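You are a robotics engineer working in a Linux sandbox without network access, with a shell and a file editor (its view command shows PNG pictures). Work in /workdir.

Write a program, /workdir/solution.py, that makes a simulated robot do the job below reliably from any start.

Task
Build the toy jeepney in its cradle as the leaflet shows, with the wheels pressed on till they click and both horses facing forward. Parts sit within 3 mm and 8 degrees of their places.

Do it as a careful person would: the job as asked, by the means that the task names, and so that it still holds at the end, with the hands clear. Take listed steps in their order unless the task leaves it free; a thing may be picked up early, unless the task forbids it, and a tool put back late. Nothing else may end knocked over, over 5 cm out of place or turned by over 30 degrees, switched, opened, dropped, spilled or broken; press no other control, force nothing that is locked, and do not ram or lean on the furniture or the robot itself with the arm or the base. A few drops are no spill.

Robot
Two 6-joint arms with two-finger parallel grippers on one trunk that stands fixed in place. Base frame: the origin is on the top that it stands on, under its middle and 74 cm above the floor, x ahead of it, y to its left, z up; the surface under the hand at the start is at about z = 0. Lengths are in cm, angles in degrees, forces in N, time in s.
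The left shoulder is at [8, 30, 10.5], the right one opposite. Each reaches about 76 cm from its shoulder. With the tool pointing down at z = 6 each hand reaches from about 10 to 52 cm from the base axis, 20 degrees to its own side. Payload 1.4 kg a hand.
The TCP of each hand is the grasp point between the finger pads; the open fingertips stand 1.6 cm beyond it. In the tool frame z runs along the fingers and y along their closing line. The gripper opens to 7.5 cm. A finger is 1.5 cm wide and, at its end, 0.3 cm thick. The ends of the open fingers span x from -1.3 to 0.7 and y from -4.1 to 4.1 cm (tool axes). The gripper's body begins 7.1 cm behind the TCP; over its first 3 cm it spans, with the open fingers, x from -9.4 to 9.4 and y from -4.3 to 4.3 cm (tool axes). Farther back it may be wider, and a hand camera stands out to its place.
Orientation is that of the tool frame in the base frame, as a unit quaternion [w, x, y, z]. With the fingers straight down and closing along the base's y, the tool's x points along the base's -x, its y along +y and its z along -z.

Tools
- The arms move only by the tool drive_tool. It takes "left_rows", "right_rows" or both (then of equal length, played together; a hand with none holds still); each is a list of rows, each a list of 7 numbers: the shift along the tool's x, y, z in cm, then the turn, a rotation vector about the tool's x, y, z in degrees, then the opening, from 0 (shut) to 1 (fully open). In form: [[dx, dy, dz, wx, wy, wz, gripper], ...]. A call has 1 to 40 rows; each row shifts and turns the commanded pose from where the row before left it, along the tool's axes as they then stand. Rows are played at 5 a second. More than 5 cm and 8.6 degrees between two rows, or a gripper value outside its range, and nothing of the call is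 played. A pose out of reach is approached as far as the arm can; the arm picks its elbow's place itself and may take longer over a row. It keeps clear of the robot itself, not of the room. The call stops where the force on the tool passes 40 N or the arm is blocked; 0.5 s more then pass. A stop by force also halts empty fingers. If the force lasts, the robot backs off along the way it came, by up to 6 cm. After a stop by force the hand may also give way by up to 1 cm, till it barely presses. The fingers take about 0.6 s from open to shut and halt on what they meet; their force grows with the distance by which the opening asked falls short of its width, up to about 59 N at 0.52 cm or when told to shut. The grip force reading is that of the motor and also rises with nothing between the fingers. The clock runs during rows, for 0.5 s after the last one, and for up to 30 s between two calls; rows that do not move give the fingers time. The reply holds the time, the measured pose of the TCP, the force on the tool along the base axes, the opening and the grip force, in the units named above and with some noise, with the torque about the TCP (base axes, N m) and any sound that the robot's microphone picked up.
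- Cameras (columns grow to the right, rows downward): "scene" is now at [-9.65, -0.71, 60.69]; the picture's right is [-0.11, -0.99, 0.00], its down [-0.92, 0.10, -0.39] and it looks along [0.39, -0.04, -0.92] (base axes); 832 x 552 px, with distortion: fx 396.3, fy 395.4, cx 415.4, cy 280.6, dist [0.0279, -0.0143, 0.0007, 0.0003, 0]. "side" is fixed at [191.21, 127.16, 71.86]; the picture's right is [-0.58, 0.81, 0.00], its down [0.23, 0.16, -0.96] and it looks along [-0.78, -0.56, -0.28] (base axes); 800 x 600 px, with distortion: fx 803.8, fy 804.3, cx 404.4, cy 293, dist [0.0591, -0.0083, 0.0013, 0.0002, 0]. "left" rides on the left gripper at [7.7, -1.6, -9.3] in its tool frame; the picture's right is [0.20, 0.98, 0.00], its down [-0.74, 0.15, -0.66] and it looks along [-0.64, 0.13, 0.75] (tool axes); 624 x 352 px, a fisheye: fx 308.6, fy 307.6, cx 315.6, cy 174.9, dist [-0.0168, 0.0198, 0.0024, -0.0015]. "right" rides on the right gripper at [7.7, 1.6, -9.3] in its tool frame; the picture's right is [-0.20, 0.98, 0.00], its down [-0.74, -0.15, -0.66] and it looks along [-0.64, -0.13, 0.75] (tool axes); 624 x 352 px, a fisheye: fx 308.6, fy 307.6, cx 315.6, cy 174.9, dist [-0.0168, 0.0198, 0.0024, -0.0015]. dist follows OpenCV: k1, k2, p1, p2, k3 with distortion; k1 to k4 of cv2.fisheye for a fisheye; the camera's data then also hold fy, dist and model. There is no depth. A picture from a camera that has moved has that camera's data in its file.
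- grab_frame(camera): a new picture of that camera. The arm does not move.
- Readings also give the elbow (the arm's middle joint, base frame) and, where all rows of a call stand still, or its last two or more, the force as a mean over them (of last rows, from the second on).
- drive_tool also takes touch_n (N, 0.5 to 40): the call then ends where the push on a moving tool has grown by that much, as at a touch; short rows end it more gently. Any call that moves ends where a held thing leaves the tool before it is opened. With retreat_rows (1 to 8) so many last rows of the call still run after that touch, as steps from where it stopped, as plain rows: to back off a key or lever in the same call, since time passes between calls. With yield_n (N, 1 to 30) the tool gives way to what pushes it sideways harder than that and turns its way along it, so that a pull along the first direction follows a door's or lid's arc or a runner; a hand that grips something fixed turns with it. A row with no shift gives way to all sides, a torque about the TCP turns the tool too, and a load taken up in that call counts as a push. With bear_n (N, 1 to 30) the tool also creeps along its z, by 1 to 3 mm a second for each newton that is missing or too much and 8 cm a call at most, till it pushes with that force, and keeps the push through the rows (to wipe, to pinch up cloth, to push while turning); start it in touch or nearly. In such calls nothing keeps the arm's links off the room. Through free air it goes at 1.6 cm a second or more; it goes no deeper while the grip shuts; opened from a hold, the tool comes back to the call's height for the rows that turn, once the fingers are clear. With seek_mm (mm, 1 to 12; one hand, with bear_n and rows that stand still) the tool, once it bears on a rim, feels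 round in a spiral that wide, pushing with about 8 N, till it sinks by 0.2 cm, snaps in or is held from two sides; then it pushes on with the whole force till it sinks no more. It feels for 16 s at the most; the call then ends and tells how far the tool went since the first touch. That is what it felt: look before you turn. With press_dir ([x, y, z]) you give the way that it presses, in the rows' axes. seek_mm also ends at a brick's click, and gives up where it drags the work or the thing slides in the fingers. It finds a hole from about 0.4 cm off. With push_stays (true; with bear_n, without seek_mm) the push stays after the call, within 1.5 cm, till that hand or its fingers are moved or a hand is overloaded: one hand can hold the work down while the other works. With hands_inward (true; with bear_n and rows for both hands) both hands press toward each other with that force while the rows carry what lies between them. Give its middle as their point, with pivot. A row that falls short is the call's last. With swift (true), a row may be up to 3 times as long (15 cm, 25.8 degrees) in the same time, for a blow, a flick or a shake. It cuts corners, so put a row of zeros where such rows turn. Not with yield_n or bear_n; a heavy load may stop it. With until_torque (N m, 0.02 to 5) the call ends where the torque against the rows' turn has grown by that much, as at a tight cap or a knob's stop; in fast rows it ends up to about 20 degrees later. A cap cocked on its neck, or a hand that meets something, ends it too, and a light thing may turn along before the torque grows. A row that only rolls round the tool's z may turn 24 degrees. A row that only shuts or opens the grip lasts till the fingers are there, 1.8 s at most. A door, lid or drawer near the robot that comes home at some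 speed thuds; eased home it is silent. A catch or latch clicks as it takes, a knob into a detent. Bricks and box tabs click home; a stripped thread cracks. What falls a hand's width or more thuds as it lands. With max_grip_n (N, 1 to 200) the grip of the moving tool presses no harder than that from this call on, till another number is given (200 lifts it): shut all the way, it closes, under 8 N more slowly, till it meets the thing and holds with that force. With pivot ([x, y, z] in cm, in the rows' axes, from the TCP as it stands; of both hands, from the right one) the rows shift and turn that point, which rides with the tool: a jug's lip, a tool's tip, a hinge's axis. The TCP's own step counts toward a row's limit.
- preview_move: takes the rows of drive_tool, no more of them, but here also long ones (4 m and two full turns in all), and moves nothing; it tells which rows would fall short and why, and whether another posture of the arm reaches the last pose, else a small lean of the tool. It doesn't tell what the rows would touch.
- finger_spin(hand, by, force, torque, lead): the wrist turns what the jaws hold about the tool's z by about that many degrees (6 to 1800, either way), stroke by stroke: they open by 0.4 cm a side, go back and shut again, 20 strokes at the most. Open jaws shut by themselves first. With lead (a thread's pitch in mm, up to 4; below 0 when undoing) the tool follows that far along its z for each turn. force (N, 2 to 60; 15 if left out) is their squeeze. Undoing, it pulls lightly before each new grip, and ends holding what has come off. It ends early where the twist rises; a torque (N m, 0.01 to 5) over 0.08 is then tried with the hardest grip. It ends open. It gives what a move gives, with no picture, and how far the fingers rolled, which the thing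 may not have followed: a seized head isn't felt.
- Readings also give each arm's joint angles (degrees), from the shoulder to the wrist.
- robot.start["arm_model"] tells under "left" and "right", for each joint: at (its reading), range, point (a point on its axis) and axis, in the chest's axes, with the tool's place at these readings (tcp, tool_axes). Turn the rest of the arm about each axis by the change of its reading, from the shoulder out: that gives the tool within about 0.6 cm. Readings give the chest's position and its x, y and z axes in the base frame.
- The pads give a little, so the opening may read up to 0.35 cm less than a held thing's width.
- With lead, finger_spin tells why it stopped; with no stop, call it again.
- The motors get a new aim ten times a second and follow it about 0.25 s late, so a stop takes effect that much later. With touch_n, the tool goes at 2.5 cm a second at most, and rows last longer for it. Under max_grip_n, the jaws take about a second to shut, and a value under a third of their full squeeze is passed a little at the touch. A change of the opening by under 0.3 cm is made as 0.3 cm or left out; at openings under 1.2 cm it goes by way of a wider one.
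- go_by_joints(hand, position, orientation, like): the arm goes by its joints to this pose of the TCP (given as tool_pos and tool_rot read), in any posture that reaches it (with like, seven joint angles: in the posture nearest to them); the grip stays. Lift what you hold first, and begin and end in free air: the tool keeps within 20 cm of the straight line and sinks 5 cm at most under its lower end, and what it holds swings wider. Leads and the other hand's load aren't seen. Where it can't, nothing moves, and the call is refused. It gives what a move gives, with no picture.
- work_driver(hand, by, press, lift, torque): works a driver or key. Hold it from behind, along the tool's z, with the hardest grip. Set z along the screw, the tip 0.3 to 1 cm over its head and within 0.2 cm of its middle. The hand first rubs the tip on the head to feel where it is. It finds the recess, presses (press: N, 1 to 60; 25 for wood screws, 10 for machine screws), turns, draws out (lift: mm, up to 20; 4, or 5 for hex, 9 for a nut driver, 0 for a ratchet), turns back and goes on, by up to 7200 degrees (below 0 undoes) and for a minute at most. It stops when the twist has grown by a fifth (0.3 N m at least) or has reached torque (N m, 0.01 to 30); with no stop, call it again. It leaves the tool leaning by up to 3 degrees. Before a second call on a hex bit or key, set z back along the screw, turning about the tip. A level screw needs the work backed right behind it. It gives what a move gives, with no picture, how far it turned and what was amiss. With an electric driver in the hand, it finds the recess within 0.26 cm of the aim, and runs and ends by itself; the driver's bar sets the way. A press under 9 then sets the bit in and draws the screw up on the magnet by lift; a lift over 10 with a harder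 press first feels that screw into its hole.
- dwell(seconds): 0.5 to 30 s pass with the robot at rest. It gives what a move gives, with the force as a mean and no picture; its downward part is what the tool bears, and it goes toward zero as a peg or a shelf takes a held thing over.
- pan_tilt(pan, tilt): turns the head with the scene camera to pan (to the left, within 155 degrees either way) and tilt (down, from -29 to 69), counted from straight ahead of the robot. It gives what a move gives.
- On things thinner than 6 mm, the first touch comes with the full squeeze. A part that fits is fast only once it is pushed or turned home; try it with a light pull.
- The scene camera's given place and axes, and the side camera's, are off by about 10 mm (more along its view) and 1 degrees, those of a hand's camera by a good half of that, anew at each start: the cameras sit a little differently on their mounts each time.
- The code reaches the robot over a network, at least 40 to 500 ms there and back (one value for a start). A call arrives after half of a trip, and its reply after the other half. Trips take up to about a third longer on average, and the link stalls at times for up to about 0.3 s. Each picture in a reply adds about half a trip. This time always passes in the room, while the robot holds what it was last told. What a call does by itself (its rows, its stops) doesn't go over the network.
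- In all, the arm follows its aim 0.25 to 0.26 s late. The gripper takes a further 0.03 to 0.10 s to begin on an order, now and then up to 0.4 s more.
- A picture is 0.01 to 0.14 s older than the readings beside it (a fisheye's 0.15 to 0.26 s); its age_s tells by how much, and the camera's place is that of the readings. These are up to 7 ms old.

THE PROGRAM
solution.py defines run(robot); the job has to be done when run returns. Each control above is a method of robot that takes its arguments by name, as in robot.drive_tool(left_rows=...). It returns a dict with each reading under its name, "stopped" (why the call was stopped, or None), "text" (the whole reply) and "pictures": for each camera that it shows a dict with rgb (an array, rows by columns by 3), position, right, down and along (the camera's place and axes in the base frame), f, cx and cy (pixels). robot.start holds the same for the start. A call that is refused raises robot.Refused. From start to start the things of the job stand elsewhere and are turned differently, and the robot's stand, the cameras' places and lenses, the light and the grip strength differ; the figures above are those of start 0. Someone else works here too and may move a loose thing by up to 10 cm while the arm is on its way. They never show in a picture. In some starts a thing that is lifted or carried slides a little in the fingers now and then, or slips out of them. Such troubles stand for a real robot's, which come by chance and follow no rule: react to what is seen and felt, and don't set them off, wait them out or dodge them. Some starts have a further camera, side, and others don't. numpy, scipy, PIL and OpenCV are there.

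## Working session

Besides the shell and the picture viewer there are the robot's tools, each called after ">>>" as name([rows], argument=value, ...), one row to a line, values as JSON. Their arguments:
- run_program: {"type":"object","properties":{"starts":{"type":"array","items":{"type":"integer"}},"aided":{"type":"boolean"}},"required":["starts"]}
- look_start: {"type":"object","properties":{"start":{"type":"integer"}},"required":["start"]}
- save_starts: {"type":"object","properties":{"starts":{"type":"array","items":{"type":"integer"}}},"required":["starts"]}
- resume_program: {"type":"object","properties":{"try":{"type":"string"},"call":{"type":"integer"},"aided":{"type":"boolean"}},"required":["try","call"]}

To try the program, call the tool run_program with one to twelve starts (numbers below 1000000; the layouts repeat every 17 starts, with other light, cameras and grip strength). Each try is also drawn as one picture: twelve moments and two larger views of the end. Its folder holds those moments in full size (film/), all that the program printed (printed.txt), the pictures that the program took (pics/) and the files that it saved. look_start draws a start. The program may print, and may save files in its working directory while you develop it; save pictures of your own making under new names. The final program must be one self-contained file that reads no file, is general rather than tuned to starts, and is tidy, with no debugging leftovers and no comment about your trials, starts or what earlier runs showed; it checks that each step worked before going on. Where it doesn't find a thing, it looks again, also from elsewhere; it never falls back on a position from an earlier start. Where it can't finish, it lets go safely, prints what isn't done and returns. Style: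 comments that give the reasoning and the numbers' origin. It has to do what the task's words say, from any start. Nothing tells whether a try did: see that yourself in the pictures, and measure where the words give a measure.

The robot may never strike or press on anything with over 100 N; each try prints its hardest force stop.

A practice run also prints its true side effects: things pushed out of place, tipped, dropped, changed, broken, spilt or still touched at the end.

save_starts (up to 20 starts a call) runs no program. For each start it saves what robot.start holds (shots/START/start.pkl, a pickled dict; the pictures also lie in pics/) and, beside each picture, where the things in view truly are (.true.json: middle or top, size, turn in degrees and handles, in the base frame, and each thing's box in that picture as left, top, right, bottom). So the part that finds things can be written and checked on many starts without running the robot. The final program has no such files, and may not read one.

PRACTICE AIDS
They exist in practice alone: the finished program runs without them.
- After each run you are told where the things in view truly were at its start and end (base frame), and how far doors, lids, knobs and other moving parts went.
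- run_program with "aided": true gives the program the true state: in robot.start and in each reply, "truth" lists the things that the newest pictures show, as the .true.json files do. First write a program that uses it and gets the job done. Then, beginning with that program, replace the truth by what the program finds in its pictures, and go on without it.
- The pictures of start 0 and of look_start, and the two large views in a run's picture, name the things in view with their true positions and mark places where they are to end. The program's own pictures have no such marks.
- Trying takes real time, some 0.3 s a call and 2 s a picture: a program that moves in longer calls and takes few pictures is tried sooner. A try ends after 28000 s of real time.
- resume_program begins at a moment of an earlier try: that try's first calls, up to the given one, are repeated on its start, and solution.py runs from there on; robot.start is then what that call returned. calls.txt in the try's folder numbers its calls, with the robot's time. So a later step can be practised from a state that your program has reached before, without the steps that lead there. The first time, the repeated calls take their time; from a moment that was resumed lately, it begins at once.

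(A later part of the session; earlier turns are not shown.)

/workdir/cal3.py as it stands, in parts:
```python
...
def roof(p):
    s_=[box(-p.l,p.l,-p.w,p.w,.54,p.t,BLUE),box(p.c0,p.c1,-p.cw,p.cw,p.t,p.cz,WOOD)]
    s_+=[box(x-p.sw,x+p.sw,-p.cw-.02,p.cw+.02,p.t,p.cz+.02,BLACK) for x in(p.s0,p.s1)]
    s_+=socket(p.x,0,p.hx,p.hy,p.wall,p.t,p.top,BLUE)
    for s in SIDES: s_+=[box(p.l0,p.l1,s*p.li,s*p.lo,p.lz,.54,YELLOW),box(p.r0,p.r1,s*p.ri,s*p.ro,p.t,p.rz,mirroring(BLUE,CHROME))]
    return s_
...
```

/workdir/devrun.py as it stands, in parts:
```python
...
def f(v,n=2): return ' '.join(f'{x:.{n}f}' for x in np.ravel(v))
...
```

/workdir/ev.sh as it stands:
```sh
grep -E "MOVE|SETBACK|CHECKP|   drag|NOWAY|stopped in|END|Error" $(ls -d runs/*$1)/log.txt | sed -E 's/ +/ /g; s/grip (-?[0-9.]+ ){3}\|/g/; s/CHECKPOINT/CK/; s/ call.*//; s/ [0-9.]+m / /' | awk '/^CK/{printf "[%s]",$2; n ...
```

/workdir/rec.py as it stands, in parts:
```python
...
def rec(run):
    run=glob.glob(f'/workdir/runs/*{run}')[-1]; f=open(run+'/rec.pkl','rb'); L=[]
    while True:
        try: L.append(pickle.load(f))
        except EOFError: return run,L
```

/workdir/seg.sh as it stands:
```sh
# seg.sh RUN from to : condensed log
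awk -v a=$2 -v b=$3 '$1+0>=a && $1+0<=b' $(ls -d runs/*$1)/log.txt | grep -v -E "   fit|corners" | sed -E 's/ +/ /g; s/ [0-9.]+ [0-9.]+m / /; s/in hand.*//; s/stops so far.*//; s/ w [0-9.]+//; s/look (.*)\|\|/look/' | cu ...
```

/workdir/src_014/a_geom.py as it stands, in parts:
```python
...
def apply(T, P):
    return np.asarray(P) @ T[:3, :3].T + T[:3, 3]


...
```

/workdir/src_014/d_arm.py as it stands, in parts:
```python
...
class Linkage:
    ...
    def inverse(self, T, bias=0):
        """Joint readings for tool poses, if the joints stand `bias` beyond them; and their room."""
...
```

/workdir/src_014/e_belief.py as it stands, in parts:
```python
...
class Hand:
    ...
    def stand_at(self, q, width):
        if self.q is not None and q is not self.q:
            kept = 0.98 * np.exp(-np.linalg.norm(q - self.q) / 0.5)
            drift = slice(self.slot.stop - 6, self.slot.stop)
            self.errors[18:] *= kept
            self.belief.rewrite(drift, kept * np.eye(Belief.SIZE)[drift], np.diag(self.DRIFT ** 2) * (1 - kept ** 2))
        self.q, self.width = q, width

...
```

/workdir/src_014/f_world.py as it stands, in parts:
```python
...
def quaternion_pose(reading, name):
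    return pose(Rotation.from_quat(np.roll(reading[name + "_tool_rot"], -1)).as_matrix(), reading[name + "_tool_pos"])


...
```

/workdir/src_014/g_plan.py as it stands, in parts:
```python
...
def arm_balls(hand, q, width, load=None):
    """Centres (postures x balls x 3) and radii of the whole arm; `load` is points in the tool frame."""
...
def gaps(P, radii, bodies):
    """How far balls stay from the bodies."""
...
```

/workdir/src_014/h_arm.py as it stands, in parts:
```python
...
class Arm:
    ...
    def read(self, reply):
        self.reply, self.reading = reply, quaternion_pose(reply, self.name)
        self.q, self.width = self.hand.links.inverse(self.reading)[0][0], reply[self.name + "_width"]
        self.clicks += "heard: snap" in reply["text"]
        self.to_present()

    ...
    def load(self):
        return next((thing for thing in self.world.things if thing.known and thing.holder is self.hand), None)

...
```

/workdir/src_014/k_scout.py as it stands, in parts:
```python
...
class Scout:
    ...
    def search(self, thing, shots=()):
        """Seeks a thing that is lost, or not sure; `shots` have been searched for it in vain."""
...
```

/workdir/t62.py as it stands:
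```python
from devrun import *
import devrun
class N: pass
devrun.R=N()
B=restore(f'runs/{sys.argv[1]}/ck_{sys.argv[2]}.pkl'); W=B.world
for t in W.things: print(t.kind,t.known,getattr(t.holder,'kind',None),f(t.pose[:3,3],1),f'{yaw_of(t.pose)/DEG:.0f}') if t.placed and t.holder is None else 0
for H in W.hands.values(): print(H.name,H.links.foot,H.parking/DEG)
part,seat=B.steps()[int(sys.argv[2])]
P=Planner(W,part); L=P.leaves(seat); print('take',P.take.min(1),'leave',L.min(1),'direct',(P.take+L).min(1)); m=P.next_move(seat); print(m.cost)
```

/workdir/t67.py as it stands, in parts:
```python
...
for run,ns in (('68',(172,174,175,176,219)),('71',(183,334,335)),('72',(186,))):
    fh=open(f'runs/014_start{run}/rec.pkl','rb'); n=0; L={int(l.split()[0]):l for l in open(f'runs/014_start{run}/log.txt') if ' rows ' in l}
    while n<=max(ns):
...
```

```bash
cd /workdir; cat rec.py; cat > t68.py <<'EOF'
# t68.py RUN a b names : log lines with truth of things in chassis frame
import sys,re,numpy as np,glob
from rec import rec
run,L=rec(sys.argv[1]); a,b=int(sys.argv[2]),int(sys.argv[3]); flt=sys.argv[4:]
G={}
for l in open(glob.glob('runs/*'+sys.argv[1])[0]+'/log.txt'):
    w=l.split()
    if w and w[0].isdigit() and a<=int(w[0])<=b and not re.search('look|corners|fit',l): G.setdefault(int(w[0]),[]).append(re.sub(r'in hand.*|stops so far.*| w [\d.]+','',' '.join(w[3:])))
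for n,(k,_,r) in enumerate(L[:b+1]):
    for t in r.get('truth',[]):
        if 'chassis' in t['name']: ch=t
    if n<a: continue
    y=np.radians(ch['yaw']); R=np.array([[np.cos(y),np.sin(y)],[-np.sin(y),np.cos(y)]]); o=[]
    for t in r.get('truth',[]):
        if any(x in t['name'] for x in flt):
            p=R@(np.array(t['centre'][:2])-ch['centre'][:2])
            if abs(p[1])<6 and abs(p[0])<16: o.append(f"{t['name'].split()[-1][:5]} {p[0]:.1f},{p[1]:.1f} z{t['foot_top_z'][0]}-{t['foot_top_z'][1]}")
    print(n,' ; '.join(G.get(n,[k]))[:125],'||',*o)
EOF
python t68.py 014_start78 427 439 roof sign; python t68.py 014_start76 375 389 roof sign
```

```text
import pickle,glob
def rec(run):
    run=glob.glob(f'/workdir/runs/*{run}')[-1]; f=open(run+'/rec.pkl','rb'); L=[]
    while True:
        try: L.append(pickle.load(f))
        except EOFError: return run,L
427 grab_frame || roof 3.3,-0.1 z10.5-13.4 sign -4.1,0.2 z14.9-17.6
428 l rows 5 lag -0.14 0.01 0.75 | -0.4 0.7 -0.2 F 0 1 1 || roof 3.3,-0.1 z10.5-13.4 sign -3.7,-0.1 z12.7-15.4
429 grab_frame || roof 3.3,-0.1 z10.5-13.4 sign -3.7,-0.1 z12.7-15.3
430 l rows 2 lag -0.18 0.08 0.73 | -0.4 0.8 -0.0 F -1 -0 1 ; hover 0.04 0.07 1.08 | -0.0 0.0 0.2  || roof 3.3,-0.1 z10.5-13.4 sign -3.7,-0.1 z12.7-15.3
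431 l rows 7 lag -0.17 0.10 0.88 | -0.8 0.8 0.3 F 2 -0 9 ; peck 0.01 0.04 0.50 | 0.5 0.1 0.2 aim 0.00 0.00 0.00  || roof 3.4,-0.1 z10.4-13.4 sign -3.7,-0.1 z12.1-14.8
432 l rows 3 lag -0.12 0.27 1.10 | -1.3 1.3 0.3 F 0 0 19 ; seated -0.03 0.19 0.40 | 0.4 0.5 -0.1  || roof 3.4,-0.2 z10.4-13.5 sign -3.7,-0.2 z12.0-14.7
433 l rows 8 lag -0.14 0.07 0.91 | -0.4 0.5 0.0 F 3 0 10 ; peck -0.14 -0.08 0.54 | -0.2 -0.3 -0.1 aim -0.13 -0.06 0.00  || roof 3.3,-0.2 z10.5-13.4 sign -3.6,-0.0 z12.2-14.8
434 l rows 3 lag -0.07 0.03 1.16 | -0.3 1.0 0.1 F -0 -1 18 ; seated -0.16 -0.10 0.46 | -0.1 0.5 0.0  || roof 3.4,-0.2 z10.4-13.4 sign -3.6,-0.0 z12.1-14.8
435 l rows 8 lag -0.24 0.00 0.91 | -0.4 0.7 0.2 F 2 -1 11 ; peck 0.27 -0.08 0.51 | -0.1 0.1 0.2 aim 0.17 -0.01 -0.00  || roof 3.4,-0.1 z10.4-13.5 sign -4.0,-0.0 z12.1-14.8
436 l rows 3 lag -0.42 0.05 0.96 | -0.4 0.2 0.3 F -0 0 8 ; seated 0.37 0.05 0.20 | 0.1 -0.5 0.0  || roof 2.9,-0.1 z9.8-18.0 sign -4.1,-0.0 z11.8-14.4
437 l rows 3 lag -0.37 0.06 0.95 | -0.4 0.1 0.2 F -4 -1 6 ; seated 0.11 0.01 -0.05 | -0.0 -0.1 -0.1  ; seated 0.11 0.01 -0.05 | - || roof 3.2,-0.1 z10.5-13.4 sign -3.9,-0.0 z11.6-14.2
438 l rows 8 lag -0.18 -0.13 0.69 | -0.2 0.7 0.0 F -1 -2 -3 || roof 3.2,-0.1 z10.5-13.4 sign -3.9,-0.0 z11.6-14.2
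439 LEFT sign 0.09 -0.04 -0.03 | 0.2 -1.5 -0.1 ; MOVE horse left cost 0.5 grip -0.30 0.00 2.82 | 0.0 170.0 0.0 skew 0 0 0 to bonn || roof 3.2,-0.1 z10.5-13.4 sign -3.9,-0.0 z11.6-14.2
375 grab_frame || roof 3.3,-0.1 z10.5-13.4 sign -3.7,-0.2 z14.3-16.9
376 l rows 4 lag 0.39 0.18 -0.34 | 0.2 -0.2 -0.1 F 4 -2 2 || roof 3.3,-0.1 z10.5-13.4 sign -3.5,0.2 z12.4-15.1
377 grab_frame || roof 3.3,-0.1 z10.5-13.4 sign -3.5,0.2 z12.4-15.1
378 l rows 2 lag 0.26 0.08 -0.42 | 0.3 -0.5 -0.0 F 5 -2 3 || roof 3.3,-0.1 z10.5-13.4 sign -3.9,0.1 z12.5-15.2
379 l rows 2 lag 0.30 0.10 -0.41 | 0.3 -0.3 -0.1 F -0 1 -2 ; hover -0.05 0.02 1.12 | 0.0 0.2 -0.1  || roof 3.3,-0.1 z10.5-13.4 sign -3.7,0.1 z12.7-15.3
380 l rows 7 lag 0.34 0.09 -0.31 | 0.2 -0.2 -0.2 F 3 -2 2 ; peck -0.01 -0.01 0.46 | 0.1 0.1 -0.1 aim 0.00 0.00 0.00  || roof 3.3,-0.1 z10.5-13.4 sign -3.8,0.2 z12.0-14.6
381 l rows 3 lag 0.35 0.06 -0.33 | 0.0 -0.3 -0.3 F -3 0 -1 ; seated -0.02 -0.02 0.12 | 0.1 -0.1 -0.1  || roof 3.3,-0.1 z10.5-13.4 sign -3.8,0.2 z11.7-14.3
382 l rows 2 lag 0.44 0.12 -0.29 | 0.1 -0.0 0.0 F -5 2 -2 ; seated -0.08 0.05 0.02 | 0.0 0.3 0.3  || roof 3.3,-0.1 z10.5-13.4 sign -3.7,0.1 z11.6-14.2
383 l rows 2 lag 0.40 0.02 -0.33 | 0.1 0.2 0.0 F -2 -0 -1 || roof 3.3,0.0 z10.5-13.4 sign -3.8,0.2 z11.7-14.3
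384 l rows 2 lag 0.39 -0.09 -0.35 | 0.1 0.0 0.2 F -4 1 -2 || roof 3.3,0.0 z10.5-13.4 sign -3.8,0.2 z11.7-14.3
385 l rows 2 lag 0.46 -0.03 -0.38 | -0.0 -0.0 0.2 F 2 0 -1 || roof 3.3,0.0 z10.5-13.4 sign -3.8,0.2 z11.7-14.3
386 l rows 2 lag 0.53 -0.00 -0.42 | -0.2 -0.1 0.1 F -1 2 -1 || roof 3.3,0.0 z10.5-13.4 sign -3.7,0.1 z11.7-14.3
387 l rows 2 lag 0.46 -0.01 -0.43 | -0.2 0.1 0.0 F 3 -1 0 ; seated 0.05 -0.01 0.09 | 0.0 0.2 -0.1  || roof 3.2,0.0 z10.5-13.4 sign -3.9,0.1 z11.6-14.3
388 l rows 8 lag 0.44 -0.10 -0.32 | 0.4 -0.1 0.2 F -1 -1 -2 || roof 3.2,0.0 z10.5-13.4 sign -3.9,0.1 z11.6-14.2
389 LEFT sign 0.10 -0.02 -0.05 | -0.2 -0.9 0.3 ; MOVE horse left cost 1.6 grip -0.30 0.00 2.82 | 0.0 170.0 0.0 skew 0 0 0 to bonn || roof 3.2,0.0 z10.5-13.4 sign -3.9,0.1 z11.6-14.2
```

```bash
cd /workdir; python t68.py 014_start78 433 438 roof wind panel | sed 's/.*||//'; python - <<'EOF'
from rec import rec
run,L=rec('014_start78')
for n in (435,436,437):
    print(n,[(t['name'],t['centre'],t['size'],t['yaw'],t['foot_top_z']) for t in L[n][2]['truth'] if 'wind' in t['name'] or 'roof' in t['name']])
EOF
python t68.py 014_start76 389 435 roof | sed 's/^\([0-9]*\).*||/\1/' | awk '{k=$3 $4; if(k!=p) print; p=k}'; python t68.py 014_start72 343 356 roof sign
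```

```text
 panel 4.2,3.4 z4.8-11.0 panel 4.1,-3.6 z4.8-11.0 winds -3.8,0.1 z4.8-11.0 roof 3.3,-0.2 z10.5-13.4
 panel 4.2,3.4 z4.8-11.0 panel 4.1,-3.6 z4.8-11.0 winds -3.8,0.1 z4.8-11.0 roof 3.4,-0.2 z10.4-13.4
 panel 4.2,3.5 z4.8-11.0 panel 4.1,-3.5 z4.8-11.0 winds -3.8,0.1 z4.8-11.0 roof 3.4,-0.1 z10.4-13.5
 panel 4.3,3.5 z4.8-11.0 panel 4.2,-3.6 z4.8-11.0 winds -3.7,0.1 z4.8-11.0 roof 2.9,-0.1 z9.8-18.0
 panel 4.2,3.5 z4.8-11.0 panel 4.2,-3.6 z4.8-11.0 winds -3.8,0.1 z4.8-11.0 roof 3.2,-0.1 z10.5-13.4
 panel 4.2,3.5 z4.8-11.0 panel 4.2,-3.6 z4.8-11.0 winds -3.8,0.1 z4.8-11.0 roof 3.2,-0.1 z10.5-13.4
435 [('windscreen', [27.3, 35.0, 7.9], [0.7, 6.1, 6.2], 1.0, [4.8, 11.0]), ('toy roof', [34.5, 35.0, 12.0], [18.0, 8.7, 2.9], 1.0, [10.4, 13.5])]
436 [('windscreen', [27.4, 35.0, 7.9], [0.7, 6.1, 6.2], 1.0, [4.8, 11.0]), ('toy roof', [34.0, 35.0, 13.9], [18.0, 8.7, 2.9], 1.0, [9.8, 18.0])]
437 [('windscreen', [27.3, 35.0, 7.9], [0.7, 6.1, 6.2], 1.0, [4.8, 11.0]), ('toy roof', [34.3, 35.0, 11.9], [18.0, 8.7, 2.9], 0.0, [10.5, 13.4])]
389 roof 3.2,0.0 z10.5-13.4
410 roof 3.0,0.0 z10.5-13.4
411 roof 3.0,0.3 z10.5-13.4
431 roof 3.0,0.4 z10.5-13.4
343 l rows 5 lag 0.48 0.28 -0.05 | 0.0 0.2 -0.4 F 1 -2 -2 || roof 3.5,0.0 z10.5-13.4
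344 grab_frame || roof 3.5,0.0 z10.5-13.4
345 l rows 11 lag 0.05 0.25 0.13 | -0.3 -0.0 -0.2 F 4 -2 2 || roof 3.5,0.0 z10.5-13.4 sign -3.9,-0.0 z14.5-17.1
346 grab_frame || roof 3.5,0.0 z10.5-13.4 sign -3.9,-0.0 z14.5-17.1
347 l rows 4 lag 0.20 0.31 -0.01 | -0.3 0.0 -0.1 F 4 -3 2 || roof 3.5,0.0 z10.5-13.4 sign -3.7,-0.0 z12.6-15.3
348 grab_frame || roof 3.5,0.0 z10.5-13.4 sign -3.7,-0.0 z12.6-15.3
349 l rows 2 lag 0.19 0.27 0.04 | 0.1 -0.0 -0.1 F -4 1 -1 ; hover -0.05 0.01 1.14 | -0.0 0.4 -0.1  || roof 3.5,0.0 z10.5-13.4 sign -3.6,0.1 z12.7-15.4
350 l rows 7 lag 0.25 0.24 0.02 | 0.1 0.2 -0.2 F -0 -0 0 ; peck -0.02 0.06 0.32 | 0.3 -0.1 -0.1 aim 0.00 0.00 0.00  || roof 3.5,0.0 z10.5-13.4 sign -3.7,0.1 z11.9-14.6
351 l rows 3 lag 0.33 0.16 0.11 | -0.1 0.1 -0.5 F 4 -2 4 ; seated -0.06 0.10 0.05 | -0.2 -0.2 -0.2  || roof 3.4,0.1 z10.5-13.4 sign -3.7,0.2 z11.7-14.3
352 l rows 2 lag 0.28 0.19 0.03 | -0.1 -0.0 -0.5 F 0 -1 -1 || roof 3.4,0.1 z10.5-13.4 sign -3.7,0.2 z11.7-14.3
353 l rows 2 lag 0.24 0.22 0.02 | -0.1 -0.2 -0.4 F 4 -2 -0 ; seated 0.04 -0.05 0.15 | -0.2 0.1 0.1  || roof 3.4,0.1 z10.5-13.4 sign -3.7,0.2 z11.7-14.4
354 l rows 8 lag 0.10 0.03 0.23 | 0.1 0.1 -0.4 F -3 2 -3 || roof 3.4,0.1 z10.5-13.4 sign -3.7,0.2 z11.6-14.2
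355 LEFT sign -0.01 -0.01 0.04 | 0.1 -0.0 0.3 ; MOVE horse left cost 0.5 grip -0.30 0.00 2.82 | 0.0 170.0 0.0 skew 0 0 0 to bonne || roof 3.4,0.1 z10.5-13.4 sign -3.7,0.2 z11.6-14.2
356 l rows 8 lag 0.13 0.52 -0.06 | -0.3 -0.2 -0.9 F -4 5 -2 || roof 3.4,0.1 z10.5-13.4 sign -3.7,0.2 z11.6-14.2
```

```bash
cd /workdir; cat > endpose.py <<'EOF'
# endpose.py RUNPREFIX : last seen true poses in the chassis frame (aided runs)
import sys,glob,numpy as np,pickle
for d in sorted(glob.glob(f'runs/{sys.argv[1]}*')):
    fh=open(d+'/rec.pkl','rb'); last={}; hist=[]; n=0
    while True:
        try: k,a,r=pickle.load(fh)
        except Exception: break
        for t in r.get('truth',[]):
            if 'chassis' in t['name']: ch=t
        for t in r.get('truth',[]):
            if 'winds' in t['name']:
                y=np.radians(ch['yaw']); R=np.array([[np.cos(y),np.sin(y)],[-np.sin(y),np.cos(y)]]); p=R@(np.array(t['centre'][:2])-ch['centre'][:2])
                if abs(p[1])<1 and t['centre'][2]<8.05 and t['centre'][2]>7.5 and (not hist or abs(hist[-1][1]-p[0])>0.15): hist.append((n,round(p[0],1)))
        n+=1
    print(d[5:],' '.join(f'{a}:{b}' for a,b in hist))
EOF
python endpose.py 014; python endpose.py 013; bash ev.sh 014_start78 | tail -12 | cut -c1-80
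```

```text
 292 628.9 MOVE bonnet left cost 2.6 g 0.0 170.0 0.0 skew 0 0 0 to chassis
[8] 316 672.9 MOVE panel left cost 0.1 g 0.0 170.0 0.0 skew 0 0 0 to chassis
[9] 336 710.5 MOVE panel left cost 0.1 g 0.0 170.0 0.0 skew 0 0 0 to chassis
[10] 358 749.7 MOVE roof right cost 5.2 g 0.0 180.0 0.0 skew 0 0 0 to table
 379 797.1 MOVE roof left cost 0.2 g 0.0 170.0 0.0 skew 0 0 0 to chassis
 384 811.6 SETBACK the roof is not where it was
 388 823.6 MOVE roof left cost 1.3 g 0.0 160.0 0.0 skew 0 0 0 to chassis
[11] 414 871.2 MOVE sign left cost 1.7 g 179.3 0.0 -15.7 skew 0 0 0 to roof
[12] 439 918.5 MOVE horse left cost 0.5 g 0.0 170.0 0.0 skew 0 0 0 to bonnet
[13] 458 955.0 MOVE horse left cost 0.6 g 0.0 170.0 0.0 skew 0 0 0 to bonnet
[14][15] 491 1022.6 MOVE sign left cost 2.0 g -177.3 0.0 31.3 skew 0 0 0 to roof
[16][17]END real 4869.374650001526 cpu 229.343597366Traceback (most recent call last):
  File "/workdir/endpose.py", line 12, in <module>
    y=np.radians(ch['yaw']); R=np.array([[np.cos(y),np.sin(y)],[-np.sin(y),np.cos(y)]]); p=R@(np.array(t['centre'][:2])-ch['centre'][:2])
                 ^^
NameError: name 'ch' is not defined. Did you mean: 'fh'?
Traceback (most recent call last):
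  File "/workdir/endpose.py", line 12, in <module>
    y=np.radians(ch['yaw']); R=np.array([[np.cos(y),np.sin(y)],[-np.sin(y),np.cos(y)]]); p=R@(np.array(t['centre'][:2])-ch['centre'][:2])
                 ^^
NameError: name 'ch' is not defined. Did you mean: 'fh'?
```

```bash
cd /workdir; python t68.py 014_start76 402 412 roof sign horse bonnet; python t68.py 014_start77 437 448 horse bonnet roof
```

```text
402 grab_frame || horse -10.9,-1.6 z9.3-12.9 bonne -8.7,0.1 z4.8-8.8 roof 3.2,0.0 z10.5-13.4 sign -3.9,0.1 z11.6-14.2
403 l rows 2 lag 0.48 0.05 -0.22 | -0.1 -0.3 -0.0 F 2 -0 1 ; hover 0.00 0.00 1.02 | -0.1 0.2 0.2  || horse -10.8,-1.7 z9.2-12.8 bonne -8.7,0.1 z4.8-8.8 roof 3.2,0.0 z10.5-13.4 sign -3.9,0.1 z11.6-14.2
404 l rows 6 lag 0.47 0.01 -0.26 | -0.1 -0.4 0.2 F 2 -0 2 ; peck -0.00 0.04 0.30 | -0.0 0.1 0.2 aim 0.00 0.00 0.00  || horse -10.8,-1.5 z8.4-12.1 bonne -8.8,0.0 z4.8-8.8 roof 3.2,0.0 z10.5-13.4 sign -3.9,0.1 z11.6-14.2
405 l rows 3 lag 0.49 -0.01 -0.18 | 0.1 -0.2 0.0 F 3 -1 5 ; seated 0.01 0.02 0.06 | 0.2 -0.1 -0.1  ; seated 0.01 0.02 0.06 | 0.2  || horse -10.8,-1.5 z8.2-11.8 bonne -8.8,0.0 z4.8-8.8 roof 3.2,0.0 z10.5-13.4 sign -3.9,0.1 z11.6-14.2
406 l rows 8 lag 0.50 0.16 -0.38 | 0.1 -0.2 0.1 F -0 0 -3 || horse -10.8,-1.5 z8.2-11.8 bonne -8.8,0.0 z4.8-8.8 roof 3.2,0.0 z10.5-13.4 sign -3.9,0.1 z11.6-14.2
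407 LEFT horse 0.09 0.03 0.12 | 0.2 -0.8 0.0 ; MOVE horse left cost 10.9 grip -0.71 0.00 2.58 | 0.0 140.0 0.0 skew 12 0 -10 to bo || horse -10.8,-1.5 z8.2-11.8 bonne -8.8,0.0 z4.8-8.8 roof 3.2,0.0 z10.5-13.4 sign -3.9,0.1 z11.6-14.2
408 l rows 20 lag -0.35 0.57 -0.23 | 0.2 -0.5 -0.3 F -4 2 -2 || horse -10.8,-1.5 z8.2-11.8 bonne -8.8,0.0 z4.8-8.8 roof 3.2,0.0 z10.5-13.4 sign -3.9,0.1 z11.6-14.2
409 grab_frame || horse -10.8,-1.5 z8.2-11.8 bonne -8.8,0.0 z4.8-8.8 roof 3.2,0.0 z10.5-13.4 sign -3.9,0.1 z11.6-14.2
410 l rows 2 lag -0.40 0.42 -0.26 | 0.3 -0.1 -0.2 F 8 -3 1 || horse -10.8,-1.5 z8.2-11.8 bonne -8.8,0.0 z4.8-8.8 roof 3.0,0.0 z10.5-13.4 sign -4.1,0.1 z11.6-14.2
411 l rows 4 lag -0.02 0.51 0.03 | -0.0 0.2 0.2 F -8 2 -0 || horse -10.8,-1.5 z8.2-11.8 bonne -8.8,0.0 z4.8-8.8 roof 3.0,0.3 z10.5-13.4 sign -4.0,0.3 z11.6-14.2
412 grab_frame || horse -10.8,-1.5 z8.2-11.8 bonne -8.8,0.0 z4.8-8.8 roof 3.0,0.3 z10.5-13.4 sign -4.0,0.3 z11.6-14.2
437 grab_frame || horse -11.0,1.6 z9.2-12.9 horse -10.8,-1.6 z8.2-11.8 bonne -8.8,-0.1 z4.8-8.8 roof 3.3,-0.0 z10.5-13.4
438 l rows 2 lag -0.17 -0.18 0.17 | 0.1 -0.2 -0.0 F -3 -0 -2 || horse -10.8,1.6 z9.2-12.8 horse -10.8,-1.6 z8.2-11.8 bonne -8.8,-0.1 z4.8-8.8 roof 3.3,-0.0 z10.5-13.4
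439 l rows 2 lag -0.10 -0.18 0.08 | -0.0 -0.3 -0.3 F 3 1 1 || horse -10.7,1.6 z9.1-12.8 horse -10.8,-1.6 z8.2-11.8 bonne -8.8,-0.1 z4.8-8.8 roof 3.3,-0.0 z10.5-13.4
440 l rows 2 lag -0.06 -0.08 0.08 | -0.2 0.0 -0.2 F -3 0 -2 ; hover 0.05 -0.11 1.12 | -0.2 -0.3 -0.0  || horse -10.8,1.5 z9.2-12.9 horse -10.8,-1.6 z8.2-11.8 bonne -8.8,-0.1 z4.8-8.8 roof 3.3,-0.0 z10.5-13.4
441 l rows 7 lag -0.01 -0.08 0.21 | -0.3 0.2 0.1 F 1 0 2 ; peck -0.00 -0.02 0.49 | -0.3 -0.2 0.2 aim 0.00 0.00 0.00  || horse -10.8,1.5 z8.6-12.2 horse -10.8,-1.6 z8.2-11.8 bonne -8.8,-0.1 z4.8-8.8 roof 3.3,-0.0 z10.5-13.4
442 l rows 3 lag 0.00 -0.04 0.17 | -0.4 0.4 0.1 F 2 1 2 ; seated 0.04 -0.06 0.13 | -0.0 -0.1 -0.0  || horse -10.8,1.5 z8.2-11.9 horse -10.8,-1.6 z8.2-11.8 bonne -8.8,-0.1 z4.8-8.8 roof 3.3,-0.0 z10.5-13.4
443 l rows 2 lag 0.14 -0.00 0.28 | -0.5 0.5 0.0 F 1 -0 6 ; seated 0.07 -0.04 0.11 | -0.1 -0.2 -0.2  || horse -10.8,1.5 z8.2-11.9 horse -10.8,-1.6 z8.2-11.8 bonne -8.8,-0.1 z4.8-8.8 roof 3.3,-0.0 z10.5-13.4
444 l rows 2 lag 0.14 0.01 0.17 | -0.7 0.4 -0.0 F -4 0 -0 || horse -10.8,1.5 z8.2-11.9 horse -10.8,-1.6 z8.2-11.8 bonne -8.8,-0.1 z4.8-8.8 roof 3.3,-0.0 z10.5-13.4
445 l rows 2 lag 0.11 -0.02 0.06 | -0.6 0.5 0.1 F -1 -0 -0 ; seated 0.04 0.03 0.10 | 0.0 -0.1 0.1  || horse -10.8,1.5 z8.2-11.9 horse -15.6,-2.2 z2.9-7.1 bonne -8.8,0.0 z4.8-8.8 roof 3.3,-0.0 z10.5-13.4
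446 l rows 8 lag -0.04 -0.17 0.12 | 0.0 0.0 0.2 F -1 -1 -2 heard: thud || horse -10.7,1.6 z8.2-11.8 bonne -8.8,0.0 z4.8-8.8 roof 3.3,-0.0 z10.5-13.4
447 LEFT horse 0.02 0.02 0.14 | -0.0 0.2 -0.6 || horse -10.7,1.6 z8.2-11.8 bonne -8.8,0.0 z4.8-8.8 roof 3.3,-0.0 z10.5-13.4
448 l rows 13 lag -0.05 0.04 0.14 | 0.6 0.4 0.5 F -4 1 -3 || horse -10.7,1.6 z8.2-11.8 bonne -8.8,0.0 z4.8-8.8 roof 3.3,-0.0 z10.5-13.4
```

```bash
cd /workdir; sed -i "s/            if 'winds' in t\['name'\]:/            if 'winds' in t['name'] and n>20:/" endpose.py; python endpose.py 014; python endpose.py 013
```

```text
014_start68 328:-4.5
014_start70 243:-4.4
014_start71 378:-4.4 484:-4.2 485:-4.4
014_start72 231:-4.4 326:-4.2 439:-4.4 440:-4.2 442:-4.4
014_start73 202:-4.5
014_start76 323:-4.4
014_start77 220:-4.3 222:-4.5
014_start78 205:-4.4 306:-4.0 311:-3.8 328:-3.6 433:-3.8
014_start79 196:-4.5
014_start81 253:-4.4 337:-4.6 366:-4.3 409:-4.5
014_start82 210:-4.5 212:-4.3
014_start84 
013_start34 
013_start35 241:-4.4 346:-4.7 348:-4.3
013_start36 324:-4.4
013_start38 247:-4.4
013_start39 297:-4.4
013_start41 204:-4.4
013_start42 322:-4.4
013_start43 210:-4.4
013_start47 
013_start48 179:-4.4
013_start50 571:-4.4
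013_start54 
```

```bash
cd /workdir; export OMP_NUM_THREADS=1 OPENBLAS_NUM_THREADS=1; cat > t69.py <<'EOF'
exec(open('t62.py').read().split('for t in W.things')[0])
from rec import rec
run,L=rec(sys.argv[1]); H=W.hands['left']
for n in range(int(sys.argv[3]),int(sys.argv[4])):
    k,a,r=L[n]
    if k!='drive_tool': continue
    q=H.links.inverse(quaternion_pose(r,'left'))[0][0]; H.stand_at(q,r['left_width'])
    c,rad=arm_balls(H,q[None],r['left_width']); out=[]
    for t in W.things:
        if t.known:
            g=gaps(c[0],rad,[(t.shape,t.pose)])
            if g.min()<2: out.append(f'{t.kind} {g.min():.2f} ball {g.argmin()}/{len(g)} tool {f(apply(inv(H.pose),c[0,g.argmin()]),1)} r{rad[g.argmin()]:.1f};')
    print(n,f(q/DEG,0),*out)
    print('     sign corners in tool',*[f(p,1)+';' for p in apply(inv(H.pose)@B.sign.pose,np.array([(0,2.56,2.59),(0,-2.56,2.59)]))],'roof',*[f(p,1)+';' for p in apply(inv(H.pose)@B.roof.pose,np.array([(-8.9,4.3,1.1),(-2.5,2,2.9),(5.3,2,2.9),(8.9,4.3,1.6)]))])
EOF
python t69.py 014_start76 13 408 418; bash seg.sh 014_start76 408 420; cat src/e_belief.py | sed -n 1,110p
```

```text
408 -16 59 37 52 27 -60 roof 0.77 ball 96/107 tool 8.4 -1.7 -10.2 r1.7; panel 1.22 ball 96/107 tool 8.4 -1.7 -10.2 r1.7;
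     sign corners in tool 8.4 14.3 -22.6; 4.5 14.2 -19.4; roof 4.4 16.4 -16.6; 6.3 9.9 -18.2; 7.8 2.3 -16.7; 7.5 -0.8 -13.5;
410 -15 56 43 49 27 -60 roof 0.41 ball 96/107 tool 8.4 -1.7 -10.2 r1.7; panel 0.84 ball 96/107 tool 8.4 -1.7 -10.2 r1.7;
     sign corners in tool 8.7 13.6 -22.4; 4.8 13.4 -19.1; roof 4.7 15.7 -16.4; 6.7 9.1 -18.0; 8.2 1.6 -16.5; 8.0 -1.5 -13.4;
411 -14 60 37 49 26 -59 horse 0.85 ball 2/107 tool 0.4 -2.1 1.5 r0.2;
     sign corners in tool 9.0 13.7 -24.4; 5.1 13.6 -21.2; roof 5.1 15.9 -18.4; 7.1 9.3 -20.0; 8.7 1.8 -18.4; 8.4 -1.3 -15.3;
413 -14 60 38 48 26 -59 horse 0.49 ball 8/107 tool 0.3 -2.1 1.1 r0.2;
     sign corners in tool 8.8 13.5 -24.8; 4.9 13.4 -21.5; roof 4.8 15.6 -18.7; 6.7 9.1 -20.3; 8.3 1.6 -18.8; 8.0 -1.6 -15.7;
414 -13 64 34 48 26 -58 left board 0.41 ball 5/107 tool 0.4 2.1 1.5 r0.2; horse 0.41 ball 32/107 tool 0.0 -2.5 -1.2 r0.6;
     sign corners in tool 8.5 13.6 -26.8; 4.6 13.4 -23.5; roof 4.5 15.7 -20.7; 6.5 9.1 -22.4; 8.1 1.6 -20.9; 7.9 -1.6 -17.8;
415 -13 64 34 48 26 -58 left board 0.27 ball 5/107 tool 0.4 0.5 1.5 r0.2; horse -0.60 ball 20/107 tool 0.2 -0.7 0.1 r0.4;
     sign corners in tool 8.6 13.5 -27.0; 4.7 13.4 -23.7; roof 4.7 15.7 -21.0; 6.6 9.1 -22.5; 8.2 1.6 -21.0; 7.9 -1.5 -17.9;
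416 -13 64 33 48 26 -57 left board 0.27 ball 5/107 tool 0.4 0.4 1.5 r0.2; horse -0.51 ball 26/107 tool 0.1 -0.7 -0.5 r0.5;
     sign corners in tool 8.6 13.5 -26.9; 4.7 13.4 -23.6; roof 4.7 15.7 -20.9; 6.6 9.1 -22.5; 8.2 1.6 -21.0; 7.9 -1.6 -17.8;
417 -13 67 26 54 26 -57 left board 1.86 ball 5/107 tool 0.4 0.4 1.5 r0.2; horse 0.21 ball 20/107 tool 0.2 -0.6 0.1 r0.4;
     sign corners in tool 9.6 14.0 -25.7; 5.7 13.9 -22.4; roof 5.7 16.1 -19.7; 7.6 9.6 -21.3; 9.1 2.1 -19.8; 8.9 -1.1 -16.7;
 408 l rows 20 lag -0.35 0.57 -0.23 | 0.2 -0.5 -0.3 F -4 2 -2 
 409 look true 13.6 22.2 2.6 yaw 91 err -0.18 0.12 -0.01
 410 l rows 2 lag -0.40 0.42 -0.26 | 0.3 -0.1 -0.2 F 8 -3 1 
 411 l rows 4 lag -0.02 0.51 0.03 | -0.0 0.2 0.2 F -8 2 -0 
 412 look true 13.6 22.2 2.6 yaw 91 err -0.36 0.16 -0.01
 413 l rows 2 lag -0.07 0.47 -0.09 | -0.1 0.2 0.0 F 8 -2 1 
 414 l rows 5 lag -0.23 0.37 0.00 | 0.1 0.4 0.2 F -12 3 -1 
 415 l rows 2 lag 0.00 0.00 0.00 | 0.0 0.0 0.0 F 10 -4 0 stopped in row 2 (left hand): the force on the tool passed its limit at 4
 415 gripped 0.73 of 0.58 off -0.03 -0.09 -0.02 | 0.4 -0.5 0.1
 416 l rows 2 lag -0.04 -0.07 0.03 | 0.2 -0.0 -0.2 F -3 1 -1 
 417 l rows 4 lag 0.05 -0.04 0.09 | 0.3 0.0 -0.3 F -8 2 -1 
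 418 look true 13.2 22.3 4.4 yaw 91 err -0.30 0.27 -0.15
 419 l rows 19 lag -0.07 0.26 0.25 | 0.0 -0.6 0.5 F 3 -1 2 
 420 look true -10.9 1.5 13.0 yaw -1 err -0.11 -0.14 -0.05


# ----------------------------------------------------------------------------------------------
# Belief. One Kalman filter holds the arms' errors and the poses of all things. So every picture
# also calibrates the arm, and the doubt about "this part, seen from that slot" is always known.
# ----------------------------------------------------------------------------------------------
def spread(cm, degrees):
    return np.r_[np.broadcast_to(cm, 3), np.broadcast_to(degrees, 3) * DEG]


class Belief:
    SIZE = 200

    def __init__(self):
        self.cov, self.members, self.used = np.zeros((self.SIZE, self.SIZE)), [], 0

    def enrol(self, member, count):
        self.members.append(member)
        self.used += count
        return slice(self.used - count, self.used)

    def rewrite(self, slot, rows, noise):
        """The errors in `slot` become `rows` times the present errors, plus fresh noise."""
        self.cov[slot] = rows @ self.cov
        self.cov[:, slot] = self.cov @ rows.T
        self.cov[slot, slot] += noise

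    def between(self, a, b):
        """The pose of b in the frame of a, and how it depends on the errors."""
        (A, by_a), (B, by_b) = a.locate(), b.locate()
        T = inv(A) @ B
        return T, by_b - adjoint(inv(T)) @ by_a

    def doubt(self, rows):
        return rows @ self.cov @ rows.T

    def learn(self, rows, cov, step, info):
        """Takes in a fit that began with covariance `cov`, made `step` and brought `info`."""
        gain = self.cov @ rows.T
        change = gain @ np.linalg.solve(cov, step)
        self.cov -= gain @ np.linalg.solve(np.eye(len(step)) + info @ cov, info) @ gain.T
        self.cov = (self.cov + self.cov.T) / 2
        for member in self.members:
            member.nudge(change[member.slot])


class Thing:
    """A body whose pose is reckoned in its holder's frame: table (None), hand or other thing."""

    def __init__(self, belief, kind):
        self.belief, self.kind, self.shape = belief, kind, SHAPES.get(kind)
        self.slot = belief.enrol(self, 6)
        self.holder, self.local, self.lost = None, None, False

    @property
    def chain(self):
        """The things that carry it, from the table or hand on, and then itself."""
        return [*self.holder.chain, self] if isinstance(self.holder, Thing) else [self]

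    @property
    def placed(self):
        """It has a pose, even if only the one where it was last seen."""
        return self.chain[0].local is not None

    @property
    def known(self):
        return self.placed and not any(link.lost for link in self.chain)

    @property
    def pose(self):
        return self.local if self.holder is None else self.holder.pose @ self.local

    @property
    def tumbled(self):
        return bool(self.pose[2, 2] < 0.8)

    def locate(self):
        T, rows = (np.eye(4), np.zeros((6, Belief.SIZE))) if self.holder is None else self.holder.locate()
        rows = adjoint(inv(self.local)) @ rows
        rows[:, self.slot] += np.eye(6)
        return T @ self.local, rows

    def nudge(self, step):
        if self.local is not None:
            self.local = self.local @ twist(step)

    def noise(self, sigma):
        """The covariance, in its own axes, for these deviations along its holder's axes.
        A thing in a hand turns about the pads."""
        turn = adjoint(inv(self.local) @ shift(PAD if isinstance(self.holder, Hand) else self.local[:3, 3]))
        return turn @ np.diag(sigma ** 2) @ turn.T

    def put(self, holder, local, sigma):
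        """Forgets what was known and starts afresh."""
        self.holder, self.local, self.lost = holder, local, False
        self.belief.rewrite(self.slot, np.zeros((6, Belief.SIZE)), self.noise(sigma))

    def hand_to(self, holder, sigma):
        """Changes the holder; the thing stays where it is, within `sigma`."""
        self.local, rows = self.locate() if holder is None else self.belief.between(holder, self)
        self.holder = holder
        self.belief.rewrite(self.slot, rows, self.noise(sigma))

    def gripped_by(self, hand, grip, sigma):
        """The pads centre the thing and turn it into line with them; the rest of its pose stays."""
        kept, (T, rows) = np.array([1, 0, 1, 0, 1, 0]), self.belief.between(hand, self)
        off = untwist(shift(-PAD) @ T @ grip @ shift(PAD))
        self.holder, self.local = hand, shift(PAD) @ twist(kept * off) @ shift(-PAD) @ inv(grip)
        rows = adjoint(inv(self.local) @ shift(PAD)) @ np.diag(kept) @ adjoint(shift(-PAD) @ T) @ rows
        self.belief.rewrite(self.slot, rows, self.noise(sigma))
```

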